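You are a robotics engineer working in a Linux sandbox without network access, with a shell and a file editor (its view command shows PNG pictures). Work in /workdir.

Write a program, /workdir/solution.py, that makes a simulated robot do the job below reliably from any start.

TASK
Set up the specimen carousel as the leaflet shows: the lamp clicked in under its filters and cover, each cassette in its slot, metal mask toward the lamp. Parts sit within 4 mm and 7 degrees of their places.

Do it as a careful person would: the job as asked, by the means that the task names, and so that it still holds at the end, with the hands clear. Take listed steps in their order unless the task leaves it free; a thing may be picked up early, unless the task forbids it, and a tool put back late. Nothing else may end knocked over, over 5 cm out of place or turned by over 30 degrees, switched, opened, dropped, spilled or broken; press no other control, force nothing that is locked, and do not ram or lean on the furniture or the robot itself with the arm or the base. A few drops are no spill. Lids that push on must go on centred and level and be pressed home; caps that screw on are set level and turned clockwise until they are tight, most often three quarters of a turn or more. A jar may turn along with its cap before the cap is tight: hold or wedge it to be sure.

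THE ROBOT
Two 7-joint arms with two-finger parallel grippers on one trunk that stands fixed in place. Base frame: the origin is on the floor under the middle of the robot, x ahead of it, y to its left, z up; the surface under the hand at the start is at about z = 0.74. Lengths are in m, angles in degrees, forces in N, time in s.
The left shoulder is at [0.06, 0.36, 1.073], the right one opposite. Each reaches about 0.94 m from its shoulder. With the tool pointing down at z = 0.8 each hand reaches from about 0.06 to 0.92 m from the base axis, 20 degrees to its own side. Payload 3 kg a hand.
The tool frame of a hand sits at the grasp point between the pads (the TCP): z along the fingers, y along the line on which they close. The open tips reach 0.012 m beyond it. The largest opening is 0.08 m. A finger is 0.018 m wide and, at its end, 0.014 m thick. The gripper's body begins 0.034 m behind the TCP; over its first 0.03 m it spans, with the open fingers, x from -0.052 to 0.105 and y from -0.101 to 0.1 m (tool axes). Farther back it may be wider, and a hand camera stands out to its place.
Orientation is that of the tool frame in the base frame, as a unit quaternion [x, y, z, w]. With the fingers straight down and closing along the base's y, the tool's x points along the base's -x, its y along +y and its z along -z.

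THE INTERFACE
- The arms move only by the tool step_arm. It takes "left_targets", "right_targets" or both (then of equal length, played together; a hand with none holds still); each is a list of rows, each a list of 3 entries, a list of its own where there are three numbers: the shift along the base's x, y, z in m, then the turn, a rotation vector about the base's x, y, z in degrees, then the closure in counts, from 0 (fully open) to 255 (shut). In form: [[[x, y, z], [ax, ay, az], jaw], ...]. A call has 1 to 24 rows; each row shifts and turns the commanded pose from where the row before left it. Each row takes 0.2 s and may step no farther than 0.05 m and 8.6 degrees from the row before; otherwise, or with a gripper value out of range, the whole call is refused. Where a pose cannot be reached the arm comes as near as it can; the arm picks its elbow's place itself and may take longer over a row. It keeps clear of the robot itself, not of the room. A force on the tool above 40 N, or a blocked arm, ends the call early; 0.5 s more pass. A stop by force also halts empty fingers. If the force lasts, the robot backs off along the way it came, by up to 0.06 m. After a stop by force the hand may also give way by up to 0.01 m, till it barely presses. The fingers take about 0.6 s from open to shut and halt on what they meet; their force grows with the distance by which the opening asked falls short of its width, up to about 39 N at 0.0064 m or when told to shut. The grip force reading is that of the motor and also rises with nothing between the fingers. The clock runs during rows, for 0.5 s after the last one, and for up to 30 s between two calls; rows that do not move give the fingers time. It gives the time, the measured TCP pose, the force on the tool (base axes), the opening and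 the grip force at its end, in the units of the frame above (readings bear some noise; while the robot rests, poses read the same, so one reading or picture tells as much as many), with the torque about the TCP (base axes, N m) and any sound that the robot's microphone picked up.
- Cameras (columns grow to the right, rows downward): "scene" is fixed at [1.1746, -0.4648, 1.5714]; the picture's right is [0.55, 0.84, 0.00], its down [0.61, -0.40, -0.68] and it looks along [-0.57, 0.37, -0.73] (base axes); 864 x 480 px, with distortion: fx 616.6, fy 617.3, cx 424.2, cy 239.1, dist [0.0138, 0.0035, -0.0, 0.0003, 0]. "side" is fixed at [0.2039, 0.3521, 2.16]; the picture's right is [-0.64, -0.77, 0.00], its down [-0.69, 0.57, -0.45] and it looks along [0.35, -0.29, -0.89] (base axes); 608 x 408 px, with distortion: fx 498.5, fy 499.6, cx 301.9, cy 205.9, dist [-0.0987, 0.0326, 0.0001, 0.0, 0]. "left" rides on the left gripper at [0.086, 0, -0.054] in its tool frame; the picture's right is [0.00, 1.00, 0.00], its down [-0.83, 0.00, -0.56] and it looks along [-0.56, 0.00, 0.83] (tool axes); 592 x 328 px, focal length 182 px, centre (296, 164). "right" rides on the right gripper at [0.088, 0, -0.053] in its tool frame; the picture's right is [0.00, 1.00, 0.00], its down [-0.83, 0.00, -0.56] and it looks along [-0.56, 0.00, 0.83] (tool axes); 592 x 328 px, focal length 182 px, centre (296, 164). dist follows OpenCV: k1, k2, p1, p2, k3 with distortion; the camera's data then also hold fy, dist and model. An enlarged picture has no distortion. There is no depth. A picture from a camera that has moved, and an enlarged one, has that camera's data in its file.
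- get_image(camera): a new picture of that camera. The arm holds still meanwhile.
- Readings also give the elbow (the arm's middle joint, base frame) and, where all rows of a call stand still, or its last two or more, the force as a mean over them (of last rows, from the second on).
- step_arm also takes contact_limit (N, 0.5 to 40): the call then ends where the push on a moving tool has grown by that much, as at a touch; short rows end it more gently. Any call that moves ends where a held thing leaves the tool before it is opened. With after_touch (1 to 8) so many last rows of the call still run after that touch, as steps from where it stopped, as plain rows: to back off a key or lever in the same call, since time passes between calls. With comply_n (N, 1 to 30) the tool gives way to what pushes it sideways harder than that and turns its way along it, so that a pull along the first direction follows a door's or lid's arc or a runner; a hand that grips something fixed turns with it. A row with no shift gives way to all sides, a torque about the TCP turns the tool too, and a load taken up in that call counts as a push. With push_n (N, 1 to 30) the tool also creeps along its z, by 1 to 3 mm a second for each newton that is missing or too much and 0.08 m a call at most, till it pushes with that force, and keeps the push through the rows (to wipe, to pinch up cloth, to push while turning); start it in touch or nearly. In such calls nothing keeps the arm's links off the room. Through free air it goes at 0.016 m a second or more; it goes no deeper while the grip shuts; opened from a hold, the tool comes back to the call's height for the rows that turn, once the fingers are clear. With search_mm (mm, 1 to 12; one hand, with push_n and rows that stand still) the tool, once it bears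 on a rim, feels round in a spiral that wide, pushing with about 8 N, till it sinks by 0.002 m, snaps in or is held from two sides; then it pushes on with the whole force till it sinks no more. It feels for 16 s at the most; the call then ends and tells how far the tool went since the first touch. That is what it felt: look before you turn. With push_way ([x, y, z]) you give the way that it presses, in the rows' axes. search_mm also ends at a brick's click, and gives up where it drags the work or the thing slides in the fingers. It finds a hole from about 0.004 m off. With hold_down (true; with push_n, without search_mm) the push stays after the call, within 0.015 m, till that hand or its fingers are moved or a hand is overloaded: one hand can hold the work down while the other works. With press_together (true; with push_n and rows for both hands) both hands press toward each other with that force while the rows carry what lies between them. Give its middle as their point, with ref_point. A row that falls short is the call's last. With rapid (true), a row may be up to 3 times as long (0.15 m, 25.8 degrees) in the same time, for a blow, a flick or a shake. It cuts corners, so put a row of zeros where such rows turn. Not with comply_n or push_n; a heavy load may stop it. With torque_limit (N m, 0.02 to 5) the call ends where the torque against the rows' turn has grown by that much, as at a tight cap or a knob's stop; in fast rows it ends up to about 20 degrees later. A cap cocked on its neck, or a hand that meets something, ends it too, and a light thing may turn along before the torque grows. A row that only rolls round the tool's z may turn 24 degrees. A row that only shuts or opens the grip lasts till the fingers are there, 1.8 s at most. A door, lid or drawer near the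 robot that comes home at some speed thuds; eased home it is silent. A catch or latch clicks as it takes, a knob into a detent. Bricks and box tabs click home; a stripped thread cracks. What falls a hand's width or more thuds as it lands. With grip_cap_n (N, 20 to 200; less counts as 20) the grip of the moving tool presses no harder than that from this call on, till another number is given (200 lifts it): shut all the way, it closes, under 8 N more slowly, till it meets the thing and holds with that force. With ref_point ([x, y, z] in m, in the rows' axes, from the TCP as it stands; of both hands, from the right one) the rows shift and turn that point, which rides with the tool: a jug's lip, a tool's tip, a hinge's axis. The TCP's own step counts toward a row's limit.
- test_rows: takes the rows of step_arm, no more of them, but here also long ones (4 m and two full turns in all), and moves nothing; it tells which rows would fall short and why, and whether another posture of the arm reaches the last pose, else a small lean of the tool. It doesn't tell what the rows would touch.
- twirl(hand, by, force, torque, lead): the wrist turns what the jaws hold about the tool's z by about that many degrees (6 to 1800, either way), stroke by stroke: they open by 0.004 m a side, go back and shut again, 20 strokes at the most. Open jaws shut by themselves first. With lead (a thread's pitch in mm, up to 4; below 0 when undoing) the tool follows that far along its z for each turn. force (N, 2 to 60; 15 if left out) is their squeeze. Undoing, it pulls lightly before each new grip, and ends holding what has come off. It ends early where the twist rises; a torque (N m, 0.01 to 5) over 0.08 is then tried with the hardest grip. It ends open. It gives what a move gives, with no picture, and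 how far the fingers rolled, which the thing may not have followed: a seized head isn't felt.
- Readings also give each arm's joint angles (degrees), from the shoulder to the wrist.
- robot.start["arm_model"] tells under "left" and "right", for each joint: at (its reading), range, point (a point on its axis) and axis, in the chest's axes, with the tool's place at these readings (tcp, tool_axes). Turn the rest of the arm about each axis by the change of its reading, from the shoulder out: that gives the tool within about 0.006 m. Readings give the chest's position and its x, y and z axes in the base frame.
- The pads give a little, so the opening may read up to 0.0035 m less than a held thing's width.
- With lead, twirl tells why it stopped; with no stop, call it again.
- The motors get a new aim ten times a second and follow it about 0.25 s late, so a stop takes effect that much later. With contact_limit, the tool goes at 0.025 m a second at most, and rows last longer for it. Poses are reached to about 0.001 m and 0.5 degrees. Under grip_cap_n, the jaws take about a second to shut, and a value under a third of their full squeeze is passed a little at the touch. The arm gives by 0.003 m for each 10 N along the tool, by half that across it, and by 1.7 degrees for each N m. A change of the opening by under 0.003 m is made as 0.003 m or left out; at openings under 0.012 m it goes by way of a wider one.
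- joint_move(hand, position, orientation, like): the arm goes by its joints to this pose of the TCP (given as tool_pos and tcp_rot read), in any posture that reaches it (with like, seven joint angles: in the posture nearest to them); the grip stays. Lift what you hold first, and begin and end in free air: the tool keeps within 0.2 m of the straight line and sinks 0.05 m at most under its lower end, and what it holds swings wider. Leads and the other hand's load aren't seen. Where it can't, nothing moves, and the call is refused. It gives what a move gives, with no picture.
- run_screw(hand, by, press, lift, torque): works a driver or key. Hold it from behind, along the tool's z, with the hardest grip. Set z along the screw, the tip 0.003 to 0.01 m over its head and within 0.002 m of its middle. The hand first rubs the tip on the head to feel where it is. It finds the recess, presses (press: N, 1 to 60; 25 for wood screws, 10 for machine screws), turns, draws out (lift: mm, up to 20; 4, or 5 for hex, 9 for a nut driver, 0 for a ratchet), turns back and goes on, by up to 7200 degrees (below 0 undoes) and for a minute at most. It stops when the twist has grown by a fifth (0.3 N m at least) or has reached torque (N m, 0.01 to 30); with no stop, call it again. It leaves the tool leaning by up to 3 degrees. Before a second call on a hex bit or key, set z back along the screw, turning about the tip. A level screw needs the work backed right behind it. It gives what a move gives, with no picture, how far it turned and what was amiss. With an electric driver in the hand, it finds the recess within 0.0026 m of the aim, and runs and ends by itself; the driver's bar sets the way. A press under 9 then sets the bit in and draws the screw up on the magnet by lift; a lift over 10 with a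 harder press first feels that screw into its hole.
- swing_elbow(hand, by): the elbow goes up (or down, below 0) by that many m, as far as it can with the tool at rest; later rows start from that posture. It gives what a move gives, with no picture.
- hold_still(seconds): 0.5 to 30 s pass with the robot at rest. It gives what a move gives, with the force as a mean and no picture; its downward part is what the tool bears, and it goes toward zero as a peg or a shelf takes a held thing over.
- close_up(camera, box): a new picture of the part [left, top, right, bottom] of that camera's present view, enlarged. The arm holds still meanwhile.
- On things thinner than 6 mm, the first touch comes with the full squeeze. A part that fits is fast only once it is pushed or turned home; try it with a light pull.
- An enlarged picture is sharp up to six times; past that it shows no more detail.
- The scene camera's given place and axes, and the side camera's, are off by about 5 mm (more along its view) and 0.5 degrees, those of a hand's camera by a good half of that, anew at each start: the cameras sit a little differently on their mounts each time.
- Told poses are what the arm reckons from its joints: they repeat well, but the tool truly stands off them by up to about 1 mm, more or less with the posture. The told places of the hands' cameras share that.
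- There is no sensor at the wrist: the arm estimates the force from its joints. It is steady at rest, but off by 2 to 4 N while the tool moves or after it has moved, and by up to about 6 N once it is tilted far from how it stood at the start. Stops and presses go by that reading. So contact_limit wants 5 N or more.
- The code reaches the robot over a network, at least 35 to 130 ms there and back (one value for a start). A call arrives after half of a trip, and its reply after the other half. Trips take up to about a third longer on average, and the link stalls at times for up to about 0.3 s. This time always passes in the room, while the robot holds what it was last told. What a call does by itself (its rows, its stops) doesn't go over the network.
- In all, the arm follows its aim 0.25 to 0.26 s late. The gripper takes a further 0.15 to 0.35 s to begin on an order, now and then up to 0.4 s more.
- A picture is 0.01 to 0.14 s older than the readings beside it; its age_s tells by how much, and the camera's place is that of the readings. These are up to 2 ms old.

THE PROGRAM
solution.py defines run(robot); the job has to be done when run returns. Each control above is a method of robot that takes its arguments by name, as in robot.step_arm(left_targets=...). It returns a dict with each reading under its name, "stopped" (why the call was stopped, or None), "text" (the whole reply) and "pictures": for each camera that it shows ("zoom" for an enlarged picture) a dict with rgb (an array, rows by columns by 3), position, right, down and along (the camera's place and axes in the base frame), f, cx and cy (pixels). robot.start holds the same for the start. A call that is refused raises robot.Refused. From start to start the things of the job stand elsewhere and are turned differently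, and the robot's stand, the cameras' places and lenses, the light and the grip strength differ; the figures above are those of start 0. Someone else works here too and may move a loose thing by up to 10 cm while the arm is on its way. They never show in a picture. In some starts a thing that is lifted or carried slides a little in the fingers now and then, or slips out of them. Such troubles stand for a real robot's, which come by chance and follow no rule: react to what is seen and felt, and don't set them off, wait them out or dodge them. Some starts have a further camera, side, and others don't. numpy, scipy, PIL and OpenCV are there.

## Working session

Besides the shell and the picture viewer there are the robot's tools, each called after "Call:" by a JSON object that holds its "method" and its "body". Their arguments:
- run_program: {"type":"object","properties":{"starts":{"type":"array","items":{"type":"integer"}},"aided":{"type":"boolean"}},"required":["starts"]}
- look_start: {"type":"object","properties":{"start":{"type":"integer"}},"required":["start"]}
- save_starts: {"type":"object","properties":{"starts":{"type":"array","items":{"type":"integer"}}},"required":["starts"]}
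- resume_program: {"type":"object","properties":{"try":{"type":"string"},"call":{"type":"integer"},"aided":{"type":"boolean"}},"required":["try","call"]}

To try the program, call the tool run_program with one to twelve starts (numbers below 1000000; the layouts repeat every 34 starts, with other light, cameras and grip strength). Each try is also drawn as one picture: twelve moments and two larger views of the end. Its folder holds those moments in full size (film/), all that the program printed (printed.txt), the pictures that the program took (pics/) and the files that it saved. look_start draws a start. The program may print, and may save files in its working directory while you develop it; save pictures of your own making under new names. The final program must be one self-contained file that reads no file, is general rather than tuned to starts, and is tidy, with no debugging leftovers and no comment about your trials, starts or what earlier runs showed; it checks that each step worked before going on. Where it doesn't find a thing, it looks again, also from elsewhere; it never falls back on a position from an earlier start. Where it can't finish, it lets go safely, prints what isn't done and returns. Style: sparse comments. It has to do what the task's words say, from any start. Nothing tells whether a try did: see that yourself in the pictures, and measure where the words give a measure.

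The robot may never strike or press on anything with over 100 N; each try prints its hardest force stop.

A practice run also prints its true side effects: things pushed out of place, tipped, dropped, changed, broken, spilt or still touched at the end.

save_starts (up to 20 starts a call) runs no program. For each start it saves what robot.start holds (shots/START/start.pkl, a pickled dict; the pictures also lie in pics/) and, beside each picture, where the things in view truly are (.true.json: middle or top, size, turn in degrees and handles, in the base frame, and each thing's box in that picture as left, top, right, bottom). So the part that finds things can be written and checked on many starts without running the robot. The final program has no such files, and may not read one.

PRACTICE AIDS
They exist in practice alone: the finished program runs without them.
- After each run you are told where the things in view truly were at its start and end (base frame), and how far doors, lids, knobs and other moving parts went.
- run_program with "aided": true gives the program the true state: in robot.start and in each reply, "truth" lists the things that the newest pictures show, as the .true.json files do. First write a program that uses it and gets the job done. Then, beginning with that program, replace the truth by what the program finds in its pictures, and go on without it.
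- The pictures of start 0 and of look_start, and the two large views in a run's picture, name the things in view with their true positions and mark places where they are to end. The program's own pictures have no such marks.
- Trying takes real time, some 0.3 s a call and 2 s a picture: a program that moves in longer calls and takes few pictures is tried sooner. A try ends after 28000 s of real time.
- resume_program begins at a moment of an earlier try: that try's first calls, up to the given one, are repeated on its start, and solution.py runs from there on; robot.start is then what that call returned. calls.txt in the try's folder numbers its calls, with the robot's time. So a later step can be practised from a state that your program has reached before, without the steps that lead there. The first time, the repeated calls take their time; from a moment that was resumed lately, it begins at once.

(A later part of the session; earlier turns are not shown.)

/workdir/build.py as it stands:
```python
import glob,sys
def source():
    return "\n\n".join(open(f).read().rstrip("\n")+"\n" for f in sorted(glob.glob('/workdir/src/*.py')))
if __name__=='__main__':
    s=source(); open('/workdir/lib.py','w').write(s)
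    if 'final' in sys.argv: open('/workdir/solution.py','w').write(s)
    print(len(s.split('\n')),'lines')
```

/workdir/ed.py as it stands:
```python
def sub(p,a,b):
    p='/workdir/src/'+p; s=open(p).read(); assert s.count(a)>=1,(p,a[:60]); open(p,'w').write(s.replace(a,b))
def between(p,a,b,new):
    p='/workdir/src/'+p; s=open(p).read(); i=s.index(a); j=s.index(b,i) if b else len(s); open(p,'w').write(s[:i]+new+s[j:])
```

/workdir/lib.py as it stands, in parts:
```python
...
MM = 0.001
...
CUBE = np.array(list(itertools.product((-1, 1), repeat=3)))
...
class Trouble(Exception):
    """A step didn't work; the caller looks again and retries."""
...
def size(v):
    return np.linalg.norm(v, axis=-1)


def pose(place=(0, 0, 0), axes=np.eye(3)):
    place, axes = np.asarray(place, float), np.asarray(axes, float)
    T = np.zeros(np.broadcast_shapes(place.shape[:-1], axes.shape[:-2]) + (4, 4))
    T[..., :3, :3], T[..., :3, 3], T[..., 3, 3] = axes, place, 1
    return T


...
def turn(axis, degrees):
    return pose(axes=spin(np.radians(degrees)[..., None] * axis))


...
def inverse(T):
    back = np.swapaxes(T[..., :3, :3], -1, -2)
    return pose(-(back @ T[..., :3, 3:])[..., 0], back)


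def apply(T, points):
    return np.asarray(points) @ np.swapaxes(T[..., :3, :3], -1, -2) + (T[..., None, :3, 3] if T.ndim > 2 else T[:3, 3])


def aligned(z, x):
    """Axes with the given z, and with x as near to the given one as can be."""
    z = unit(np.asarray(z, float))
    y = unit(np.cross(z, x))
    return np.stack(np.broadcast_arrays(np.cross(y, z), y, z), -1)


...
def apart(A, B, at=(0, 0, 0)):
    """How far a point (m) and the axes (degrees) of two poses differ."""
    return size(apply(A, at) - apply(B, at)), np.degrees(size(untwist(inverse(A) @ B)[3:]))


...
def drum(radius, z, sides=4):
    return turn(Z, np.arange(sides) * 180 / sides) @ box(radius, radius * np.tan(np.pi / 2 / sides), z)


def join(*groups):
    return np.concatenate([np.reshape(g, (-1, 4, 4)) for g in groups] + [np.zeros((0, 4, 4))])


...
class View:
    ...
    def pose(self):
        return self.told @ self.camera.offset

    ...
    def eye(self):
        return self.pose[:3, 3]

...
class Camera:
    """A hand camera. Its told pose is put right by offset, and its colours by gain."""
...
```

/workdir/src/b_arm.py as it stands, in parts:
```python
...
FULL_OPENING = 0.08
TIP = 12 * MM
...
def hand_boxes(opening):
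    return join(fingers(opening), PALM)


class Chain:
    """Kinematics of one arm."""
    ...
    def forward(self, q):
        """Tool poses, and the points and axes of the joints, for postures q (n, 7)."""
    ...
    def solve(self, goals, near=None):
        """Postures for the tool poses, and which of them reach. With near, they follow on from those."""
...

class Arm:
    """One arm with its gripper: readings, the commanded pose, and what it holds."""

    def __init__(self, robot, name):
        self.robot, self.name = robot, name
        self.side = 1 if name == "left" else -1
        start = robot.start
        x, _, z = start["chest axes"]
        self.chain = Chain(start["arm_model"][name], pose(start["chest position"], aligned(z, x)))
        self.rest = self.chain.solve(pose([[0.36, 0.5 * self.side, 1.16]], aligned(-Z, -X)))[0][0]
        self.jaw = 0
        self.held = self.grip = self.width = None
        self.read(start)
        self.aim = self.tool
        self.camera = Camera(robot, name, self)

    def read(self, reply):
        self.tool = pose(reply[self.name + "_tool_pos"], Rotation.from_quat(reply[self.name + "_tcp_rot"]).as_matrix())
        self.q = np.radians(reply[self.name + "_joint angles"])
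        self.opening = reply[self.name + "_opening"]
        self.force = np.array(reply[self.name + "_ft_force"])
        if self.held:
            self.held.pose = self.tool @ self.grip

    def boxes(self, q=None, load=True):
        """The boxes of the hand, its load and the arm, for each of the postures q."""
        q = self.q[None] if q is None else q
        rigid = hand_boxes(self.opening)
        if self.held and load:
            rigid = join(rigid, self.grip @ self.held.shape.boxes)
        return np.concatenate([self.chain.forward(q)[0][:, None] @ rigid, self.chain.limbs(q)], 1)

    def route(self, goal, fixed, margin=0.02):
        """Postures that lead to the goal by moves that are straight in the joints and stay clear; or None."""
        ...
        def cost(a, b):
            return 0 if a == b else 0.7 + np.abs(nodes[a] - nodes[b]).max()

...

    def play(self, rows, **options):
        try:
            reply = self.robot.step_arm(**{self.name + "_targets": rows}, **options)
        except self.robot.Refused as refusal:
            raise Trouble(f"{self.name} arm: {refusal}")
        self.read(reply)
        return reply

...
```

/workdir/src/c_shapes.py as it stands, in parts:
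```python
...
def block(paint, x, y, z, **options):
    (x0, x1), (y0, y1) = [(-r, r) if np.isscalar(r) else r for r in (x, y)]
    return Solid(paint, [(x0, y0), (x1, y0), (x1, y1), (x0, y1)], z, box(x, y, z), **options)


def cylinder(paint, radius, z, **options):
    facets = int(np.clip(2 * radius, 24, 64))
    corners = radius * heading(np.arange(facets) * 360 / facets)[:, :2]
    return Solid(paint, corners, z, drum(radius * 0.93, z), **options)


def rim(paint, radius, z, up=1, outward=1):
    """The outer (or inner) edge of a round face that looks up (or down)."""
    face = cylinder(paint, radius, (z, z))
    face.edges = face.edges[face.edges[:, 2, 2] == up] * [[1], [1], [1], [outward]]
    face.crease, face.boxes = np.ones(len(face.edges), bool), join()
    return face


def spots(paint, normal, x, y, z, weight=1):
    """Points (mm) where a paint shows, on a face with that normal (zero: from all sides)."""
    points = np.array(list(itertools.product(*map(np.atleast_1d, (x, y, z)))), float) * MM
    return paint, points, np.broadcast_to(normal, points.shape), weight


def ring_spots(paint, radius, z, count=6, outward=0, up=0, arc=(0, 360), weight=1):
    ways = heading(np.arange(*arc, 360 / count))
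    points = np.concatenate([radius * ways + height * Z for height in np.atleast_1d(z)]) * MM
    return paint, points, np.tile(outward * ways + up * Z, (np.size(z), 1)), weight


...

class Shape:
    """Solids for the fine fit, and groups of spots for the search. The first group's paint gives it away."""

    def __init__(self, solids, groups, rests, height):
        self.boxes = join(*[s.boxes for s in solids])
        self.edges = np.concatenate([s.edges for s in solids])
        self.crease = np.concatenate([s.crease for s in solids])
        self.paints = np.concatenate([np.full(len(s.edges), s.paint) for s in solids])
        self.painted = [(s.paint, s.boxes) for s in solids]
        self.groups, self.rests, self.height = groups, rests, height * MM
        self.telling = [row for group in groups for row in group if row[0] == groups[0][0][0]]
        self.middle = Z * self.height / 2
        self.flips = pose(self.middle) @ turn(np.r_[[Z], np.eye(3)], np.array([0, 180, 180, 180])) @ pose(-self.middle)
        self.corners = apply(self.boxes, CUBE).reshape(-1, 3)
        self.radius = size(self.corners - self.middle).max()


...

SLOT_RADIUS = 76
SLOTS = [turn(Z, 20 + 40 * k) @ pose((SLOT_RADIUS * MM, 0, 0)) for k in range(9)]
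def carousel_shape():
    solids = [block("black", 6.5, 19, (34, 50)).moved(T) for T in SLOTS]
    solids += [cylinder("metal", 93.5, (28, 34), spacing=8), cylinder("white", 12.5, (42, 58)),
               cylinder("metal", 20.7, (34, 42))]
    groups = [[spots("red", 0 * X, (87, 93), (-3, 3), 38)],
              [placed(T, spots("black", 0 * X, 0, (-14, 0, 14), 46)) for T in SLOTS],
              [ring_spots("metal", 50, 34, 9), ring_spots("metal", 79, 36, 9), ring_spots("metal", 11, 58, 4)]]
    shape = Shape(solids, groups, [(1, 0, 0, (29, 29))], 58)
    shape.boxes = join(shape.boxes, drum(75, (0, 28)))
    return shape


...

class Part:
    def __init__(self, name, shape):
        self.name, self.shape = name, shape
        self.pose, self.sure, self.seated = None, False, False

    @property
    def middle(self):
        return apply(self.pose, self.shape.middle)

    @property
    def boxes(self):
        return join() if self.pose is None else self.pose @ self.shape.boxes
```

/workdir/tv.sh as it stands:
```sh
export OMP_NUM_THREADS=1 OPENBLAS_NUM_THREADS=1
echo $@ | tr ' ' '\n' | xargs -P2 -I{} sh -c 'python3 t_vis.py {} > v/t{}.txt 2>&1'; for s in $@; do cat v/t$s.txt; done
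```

View /workdir/v/a.png

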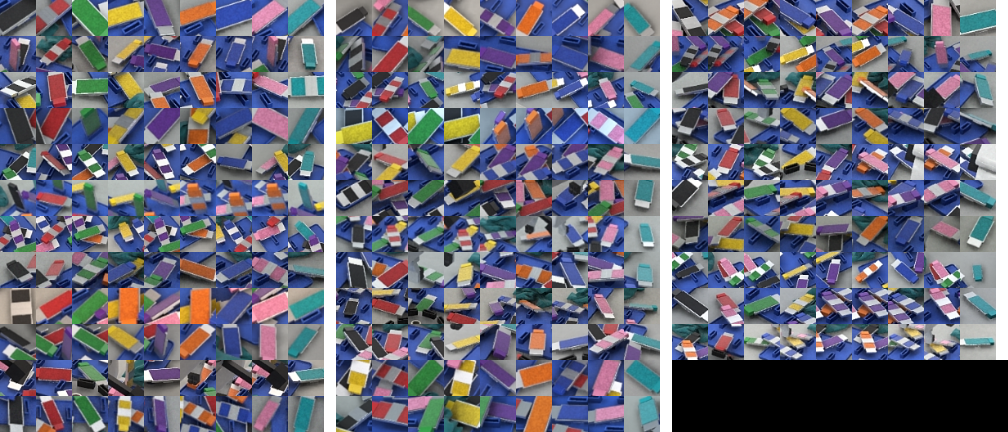

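```bash
cd /workdir
python3 - <<'E'
from ed import *
between('c_shapes.py','class Shape:','SLOT_RADIUS',
'''FROM_ABOVE = pose(axes=aligned(-Z, X))
GRIP = [("tool", float, (4, 4)), ("width", float), ("cost", float), ("seats", bool)]
ROUND = dict.fromkeys(range(0, 180, 30), 0)
TOP_LEANS = {0: 0, -10: 0.15, 10: 0.15, -20: 0.5, 20: 0.5, -30: 1.5, 30: 1.5}
SIDE_LEANS = {side * (90 + lean): (lean / 28) ** 2 for side in (-1, 1) for lean in (-45, -30, -15, 0, 15, 30)}


def grips(width, heights, depths, leans, turns, seats=False):
    """Ways to hold a part across its axis, the tips going some mm past it. Each choice is given with its cost."""
    choices = np.array(list(itertools.product(*[c.items() for c in (heights, depths, leans, turns, {0: 0, 180: 0})])))
    height, depth, lean, about, flip = choices[..., 0].T
    found = np.zeros(len(choices), GRIP)
    found["tool"] = (turn(Z, about) @ pose(height[:, None] * MM * Z) @ turn(Y, lean) @ FROM_ABOVE @ turn(Z, flip)
                     @ pose((depth[:, None] * MM - TIP) * Z))
    found["width"], found["cost"], found["seats"] = width * MM, choices[..., 1].sum(1), seats
    return found


class Shape:
    """Solids for the fine fit, and groups of spots for the search; the first group's paint gives it away.

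    A way to rest is its share, the tilt of the z axis and its spread (degrees), and the middle's heights (mm).
    """

    def __init__(self, solids, groups, rests, height, holds=(), is_round=False):
        self.boxes = join(*[s.boxes for s in solids])
        self.edges = np.concatenate([s.edges for s in solids])
        self.crease = np.concatenate([s.crease for s in solids])
        self.paints = np.concatenate([np.full(len(s.edges), s.paint) for s in solids])
        self.painted = [(s.paint, s.boxes) for s in solids]
        self.groups, self.rests, self.height = groups, rests, height * MM
        self.telling = [row for group in groups for row in group if row[0] == groups[0][0][0]]
        self.middle = Z * self.height / 2
        self.flips = pose(self.middle) @ turn(np.r_[[Z], np.eye(3)], np.array([0, 180, 180, 180])) @ pose(-self.middle)
        self.corners = apply(self.boxes, CUBE).reshape(-1, 3)
        self.radius = size(self.corners - self.middle).max()
        self.grips = np.concatenate([np.zeros(0, GRIP), *holds])
        self.is_round, self.upright, self.reversible = is_round, len(rests) == 1, False
        self.turns = turn(Z, np.arange(0, 360, 30 if is_round else 360))


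def cassette_shape(colour):
    solids = [block("metal", 2.8, 15.5, (0.5, 19.2)), block("metal", 2.8, 18.75, (19.2, 97.7)),
              block(colour, (2.8, 3.3), 16.9, (22, 96.5)), block(colour, (-3.3, -2.8), 16.9, (22, 96.5)),
              block("metal", (2.8, 5.25), 18.75, (48.2, 71.6)), block(colour, 5.45, 12.8, (96.5, 112))]
    back, front = -X, X
    groups = [[spots(colour, back, -3.3, (-13, 13), z), spots(colour, front, 3.3, (-13, 13), z)]
              for z in ((25, 34, 43), (75, 83, 92))]
    groups += [[spots("metal", back, -2.8, y, (25, 47, 69, 92)), spots("metal", front, 2.8, y, (26, 42, 75, 92))]
               for y in (-18, 18)]
    groups += [[spots(colour, back, -3.3, (-10, 10), (52, 68)), spots("metal", front, 5.3, (-10, 10), (52, 68))],
               [spots(colour, 0 * X, 0, (-9, 9), (100, 109))],
               [spots("metal", back, -2.8, (-11, 11), (3, 18)), spots("metal", front, 2.8, (-11, 11), (3, 18))]]
    if colour != "blue":
        groups += [[spots("no " + colour, side, 3.3 * side[0], y, z) for side in (back, front)
                    for y, z in (((-17, 17), 104), (0, (12, 118)))]]
    holds = [grips(25.6, {106.5: 0}, {5.5: 0}, TOP_LEANS, {0: 0}, seats=True),
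             grips(37.5, {z: ((z - 52) / 32) ** 2 for z in range(28, 89, 12)}, {1.5: 1.2, 3.5: 0.4, 7: 0},
                   SIDE_LEANS, {0: 0, -12: 0.6, 12: 0.6})]
    rests = [(0.68, 90, 9, (6, 28)), (0.14, 0, 3, (58, 63)), (0.18, 60, 35, (15, 70))]
    return Shape(solids, groups, rests, 112, holds)


def filter_shape(colour, radius, height):
    solids = [cylinder(colour, radius - 0.9, (7.3, height - 8)),
              cylinder("metal", radius, (0, 7.3)), cylinder("metal", radius, (height - 8, height))]
    solids += [rim("white", r, z, up, outward) for r, outward in ((radius, 1), (radius - 2.1, -1))
               for z, up in ((0, -1), (height, 1))]
    groups = [[ring_spots(colour, radius * 0.6, np.linspace(22, height - 22, 3), 4)],
              [ring_spots("no white", radius - 6, z, 6, up=up) for z, up in ((0, -1), (height, 1))],
              [ring_spots("no " + colour, radius + 4, (7, height), 6)] * (colour == "amber")
              + [ring_spots("metal", radius - 1.2, (7, height - 7), 8, outward=1)]]
    groups += [[ring_spots("white", radius - 1.2, z, 12, up=up, arc=(a, a + 120)) for z, up in ((0, -1), (height, 1))]
               + [ring_spots("metal", radius, (3.5, height - 3.5), 6, outward=1, arc=(a, a + 120), weight=0.2)]
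               for a in (0, 120, 240)]
    holds = [grips(2 * radius - 1, {height - 7: 0}, {7: 0}, {0: 0, -15: 0.8, 15: 0.8}, ROUND, seats=True),
             grips(2 * radius - 1.5, {height / 2: 0}, {8: 0}, SIDE_LEANS, ROUND)]
    rests = [(0.7, 0, 1, height / 2 + np.array([0, 6])), (0.1, 180, 1, (height / 2,) * 2),
             (0.2, 90, 6, (radius, radius + 10))]
    shape = Shape(solids, groups, rests, height, holds, is_round=True)
    shape.reversible = True
    return shape


def lamp_shape():
    solids = [cylinder("white", 8.8, (0, 19.6)), cylinder("white", 7.75, (86, 92)), cylinder("white", 7.95, (71, 80)),
              rim("white", 7.5, 92)]
    groups = [[ring_spots("white", 4, 90, 6)], [ring_spots("white", 6, 19, 6)],
              [ring_spots("no white", 12, 92, 8)], [ring_spots("no white", 14, 17, 8)],
              [ring_spots("no white", 7.5, 83, 8, outward=1), ring_spots("no white", 9, (40, 60), 4, weight=0.3)]]
    holds = [grips(15.5, {85: 0}, {7: 0}, {0: 0, -15: 0.8, 15: 0.8}, ROUND, seats=True),
             grips(17.6, {10: 0}, {6: 0}, SIDE_LEANS, ROUND)]
    shape = Shape(solids, groups, [(0.7, 0, 1, (50, 52)), (0.3, 90, 6, (9, 20))], 92, holds, is_round=True)
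    shape.boxes = join(shape.boxes, drum(5, (20, 71), 2))
    return shape


def cover_shape():
    solids = [cylinder("metal", 21.2, (0, 9)), cylinder("metal", 26.6, (9, 12)), cylinder("black", 10.8, (12, 28))]
    groups = [[ring_spots("black", 8, (20, 27), 6)]]
    groups += [[ring_spots("metal", r, 12, 9, up=1, arc=(a, a + 120)) for r in (17, 24)] for a in (0, 120, 240)]
    holds = [grips(21.6, {22: 0}, {5.5: 0}, {0: 0, -12: 0.8, 12: 0.8}, ROUND, seats=True),
             grips(53.2, {9: 0}, {5: 0}, dict.fromkeys(range(90, 271, 30), 0), ROUND)]
    return Shape(solids, groups, [(0.8, 0, 3, (14, 20)), (0.2, 120, 40, (14, 28))], 28, holds, is_round=True)


''')
sub('c_shapes.py','block("black", 6.5, 19, (34, 50))','block("black", 6.6, 19.05, (34, 50))')
sub('c_shapes.py','cylinder("metal", 93.5, (28, 34), spacing=8), cylinder("white", 12.5, (42, 58)),\n               cylinder("metal", 20.7, (34, 42))]','cylinder("metal", 93.4, (27, 34), spacing=8), cylinder("white", 12.5, (42, 57.8)),\n               cylinder("metal", 20.3, (34, 42.5))]')
sub('c_shapes.py','''        self.pose, self.sure, self.seated = None, False, False
''','''        self.seat, self.mouth, self.push = seat, mouth * MM, push
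        self.pose, self.sure, self.seated = None, False, False
        self.misses = []
''')
sub('c_shapes.py','''class Part:
    def __init__(self, name, shape):
''','''class Part:
    """A thing, and for a part its seat on the carousel, how deep that is (mm) and the push (N) that it takes."""

    def __init__(self, name, shape, seat=None, mouth=0, push=7):
''')
# arm: moves are relative to the measured pose
between('b_arm.py','class Arm:','    def boxes(self','''class Arm:
    """One arm with its gripper: its readings, its moves, and what it holds."""

    def __init__(self, robot, name):
        self.robot, self.name = robot, name
        self.side = 1 if name == "left" else -1
        start = robot.start
        x, _, z = start["chest axes"]
        self.chain = Chain(start["arm_model"][name], pose(start["chest position"], aligned(z, x)))
        self.rest = self.chain.solve(pose([[0.36, 0.5 * self.side, 1.16]], aligned(-Z, -X)))[0][0]
        self.jaw = 0
        self.other = self.held = self.grip = self.width = None
        self.read(start)
        self.camera = Camera(robot, name, self)

    def read(self, reply):
        self.tool = pose(reply[self.name + "_tool_pos"], Rotation.from_quat(reply[self.name + "_tcp_rot"]).as_matrix())
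        self.q = np.radians(reply[self.name + "_joint angles"])
        self.opening = reply[self.name + "_opening"]
        if self.held:
            self.held.pose = self.tool @ self.grip

    def hold(self, part):
        self.held, self.grip, self.width = part, inverse(self.tool) @ part.pose, self.opening

''')
between('b_arm.py','    def play(self',None,'''    def call(self, control, **arguments):
        try:
            reply = control(**arguments)
        except self.robot.Refused as refusal:
            raise Trouble(f"the {self.name} arm refused a move: {refusal}")
        self.other.read(reply)
        self.read(reply)
        return reply

    def play(self, rows, **options):
        return self.call(self.robot.step_arm, **{self.name + "_targets": rows}, **options)

    def pause(self, rows=1, **options):
        return self.play([[[0, 0, 0], [0, 0, 0], self.jaw]] * rows, **options)

    def check(self, reply, goal=None):
        """Raises Trouble if the load is gone or the tool didn't get to its goal."""
        if self.held and reply["stopped"] and goal is not None:
            self.pause(3)
        if self.held and abs(self.opening - self.width) > max(5 * MM, 0.3 * self.width):
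            part, self.held = self.held, None
            part.sure = False
            raise Trouble(f"the {part.name} slipped out of the {self.name} hand")
        if goal is not None and (reply["stopped"] or np.any(np.array(apart(goal, self.tool)) > (8 * MM, 4))):
            raise Trouble(f"the {self.name} arm fell short: {reply['stopped'] or 'out of reach'}")

    def line(self, goal, step=0.03, touch=None):
        """Moves the tool straight to a pose. With touch (N) it may end early at a contact."""
        shift = goal[:3, 3] - self.tool[:3, 3]
        swing = Rotation.from_matrix(goal[:3, :3] @ self.tool[:3, :3].T).as_rotvec(degrees=True)
        count = int(max(size(shift) / step, size(swing) / 7)) + 1
        row = [(shift / count).tolist(), (swing / count).tolist(), self.jaw]
        for done in range(0, count, 24):
            reply = self.play([row] * min(24, count - done), **({"contact_limit": touch} if touch else {}))
            if reply["stopped"]:
                break
        self.check(reply, None if touch else goal)
        return reply

    def shift(self, by, **options):
        return self.line(pose(by) @ self.tool, **options)

    def swing_to(self, q):
        goal = self.chain.forward(q[None])[0][0]
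        self.check(self.call(self.robot.joint_move, hand=self.name, position=goal[:3, 3].tolist(),
                             orientation=Rotation.from_matrix(goal[:3, :3]).as_quat().tolist(),
                             like=np.degrees(q).tolist()), goal)

    def set_jaws(self, opening):
        jaw = int(np.clip(round(255 * (1 - opening / FULL_OPENING)), 0, 255))
        if jaw != self.jaw or abs(self.opening - opening) > 3 * MM:
            self.jaw = jaw
            self.pause()

    def grasp(self, width):
        """Shuts the fingers; whether they met something of that width."""
        self.set_jaws(0)
        return -4 * MM < self.opening - width < 3 * MM

    def release(self, room=4 * MM):
        self.held = None
        self.set_jaws(self.opening + 2 * room + MM)
''')
sub('b_arm.py','''    def boxes(self, q=None, load=True):
        """The boxes of the hand, its load and the arm, for each of the postures q."""
        q = self.q[None] if q is None else q
        rigid = hand_boxes(self.opening)
        if self.held and load:
            rigid = join(rigid, self.grip @ self.held.shape.boxes)
''','''    def boxes(self, q=None, rigid=None):
        """The boxes of the arm and of what rides on its tool (the hand and its load), for each of the postures q."""
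        q = self.q[None] if q is None else q
        if rigid is None:
            rigid = join(hand_boxes(self.opening), self.grip @ self.held.shape.boxes if self.held else [])
''')
E
python3 build.py && sh tv.sh 2 9 1 0 && cat t_near.py && python3 t_near.py 2>&1 | tail -3
```

```text
1015 lines
start 2 [array([0.98, 1.  , 1.02]), array([0.94, 1.  , 1.06])]
carousel 1.00 0.66 | leaflet 0.82 0.47 | red 0.94 0.61 | green 0.96 0.53 | purple 0.95 0.55 | pink 0.90 0.56 | orange 0.94 0.61 | yellow 0.70 0.32 | teal 0.89 0.48 | black 0.81 0.58 | narrow 0.73 0.42 | wide 0.72 0.45 | cover 0.87 0.72 | lamp 0.73 0.58 | blue 0.88 0.59 | rack 0.72 0.39
start 9 [array([0.97, 1.  , 1.04]), array([1.  , 0.99, 1.  ])]
carousel 1.00 0.58 | leaflet 0.83 0.42 | red 0.73 0.26 [20. 28.  4.] t13 ?? | green 0.96 0.60 | purple 0.60 0.36 | pink 0.94 0.46 | orange 0.96 0.61 | yellow 0.93 0.53 | teal 0.91 0.41 [ 1. -1. -1.] t2 | black 0.93 0.54 | narrow 0.70 0.38 | wide 0.78 0.38 | cover 0.94 0.70 | lamp 0.80 0.59 | blue 0.96 0.61 | rack 0.74 0.38 | red 0.76 0.58
start 1 [array([0.97, 1.  , 1.04]), array([1.  , 0.99, 1.01])]
carousel 1.00 0.57 | leaflet 0.83 0.41 | red 0.91 0.62 | green 0.91 0.61 | purple 0.96 0.67 | pink 0.66 0.39 | orange 0.87 0.58 | yellow 0.91 0.47 | teal 0.90 0.45 | black 0.82 0.63 | narrow 0.72 0.36 | wide 0.71 0.37 | cover 0.96 0.64 | lamp 0.78 0.61 | blue 0.95 0.58 | rack 0.79 0.41
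start 0 [array([1.02, 0.99, 1.  ]), array([1.  , 1.  , 1.01])]
carousel 1.00 0.63 [ 2.  2. -0.] t0 | leaflet 0.80 0.45 | red 0.82 0.50 | green 0.93 0.56 | purple 0.96 0.61 | pink 0.96 0.64 | orange 0.96 0.60 | yellow 0.97 0.60 | teal 0.91 0.52 | black 0.74 0.57 | narrow 0.72 0.38 | wide 0.69 0.44 | cover 0.95 0.70 | lamp 0.82 0.62 | blue 0.72 0.15 [-30. 516.  -6.] t-1 ?? | rack 0.56 0.37 | blue 0.89 0.50
from t_vis import *
ims=[]
for s in map(int,sys.argv[2:]):
    T,V,cams=load(s); P,cal=pickle.load(open('data/%d.fit'%s,'rb'))
    for n,c in cams.items(): c.offset,c.gain=cal[n]
    for v in V:
        if v.tag.startswith('near'):
            k=int(v.tag[4:]); kb=join(*[P[j]@SH[j].boxes for j in range(14) if j!=k])
            f=Fit(SH[k],P[k],[v],kb); m=apply(f.pose,SH[k].middle)
            print(s,NM[k],'q %.2f'%f.quality,f.count,((m-T[k]['centre'])*1e3).round(1),'tilt %.1f/%d'%(angle(f.pose[:3,2],Z),T[k]['tilt']),(f.doubt[:3]*1e3).round(2),np.degrees(f.doubt[3:]).round(1))
            if NM[k] in sys.argv[1].split(','): ims.append(draw(v,[(SH[k],f.pose)],(m,{12:60,13:110}.get(k,125)),{12:4,13:2.2}.get(k,2)))
mont(ims[:8],'v/a.png',4,(480,480))
    return _nx.concatenate(arrs, 0, dtype=dtype, casting=casting)
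           ~~~~~~~~~~~~~~~^^^^^^^^^^^^^^^^^^^^^^^^^^^^^^^^^^^^^^^
ValueError: need at least one array to concatenate
```

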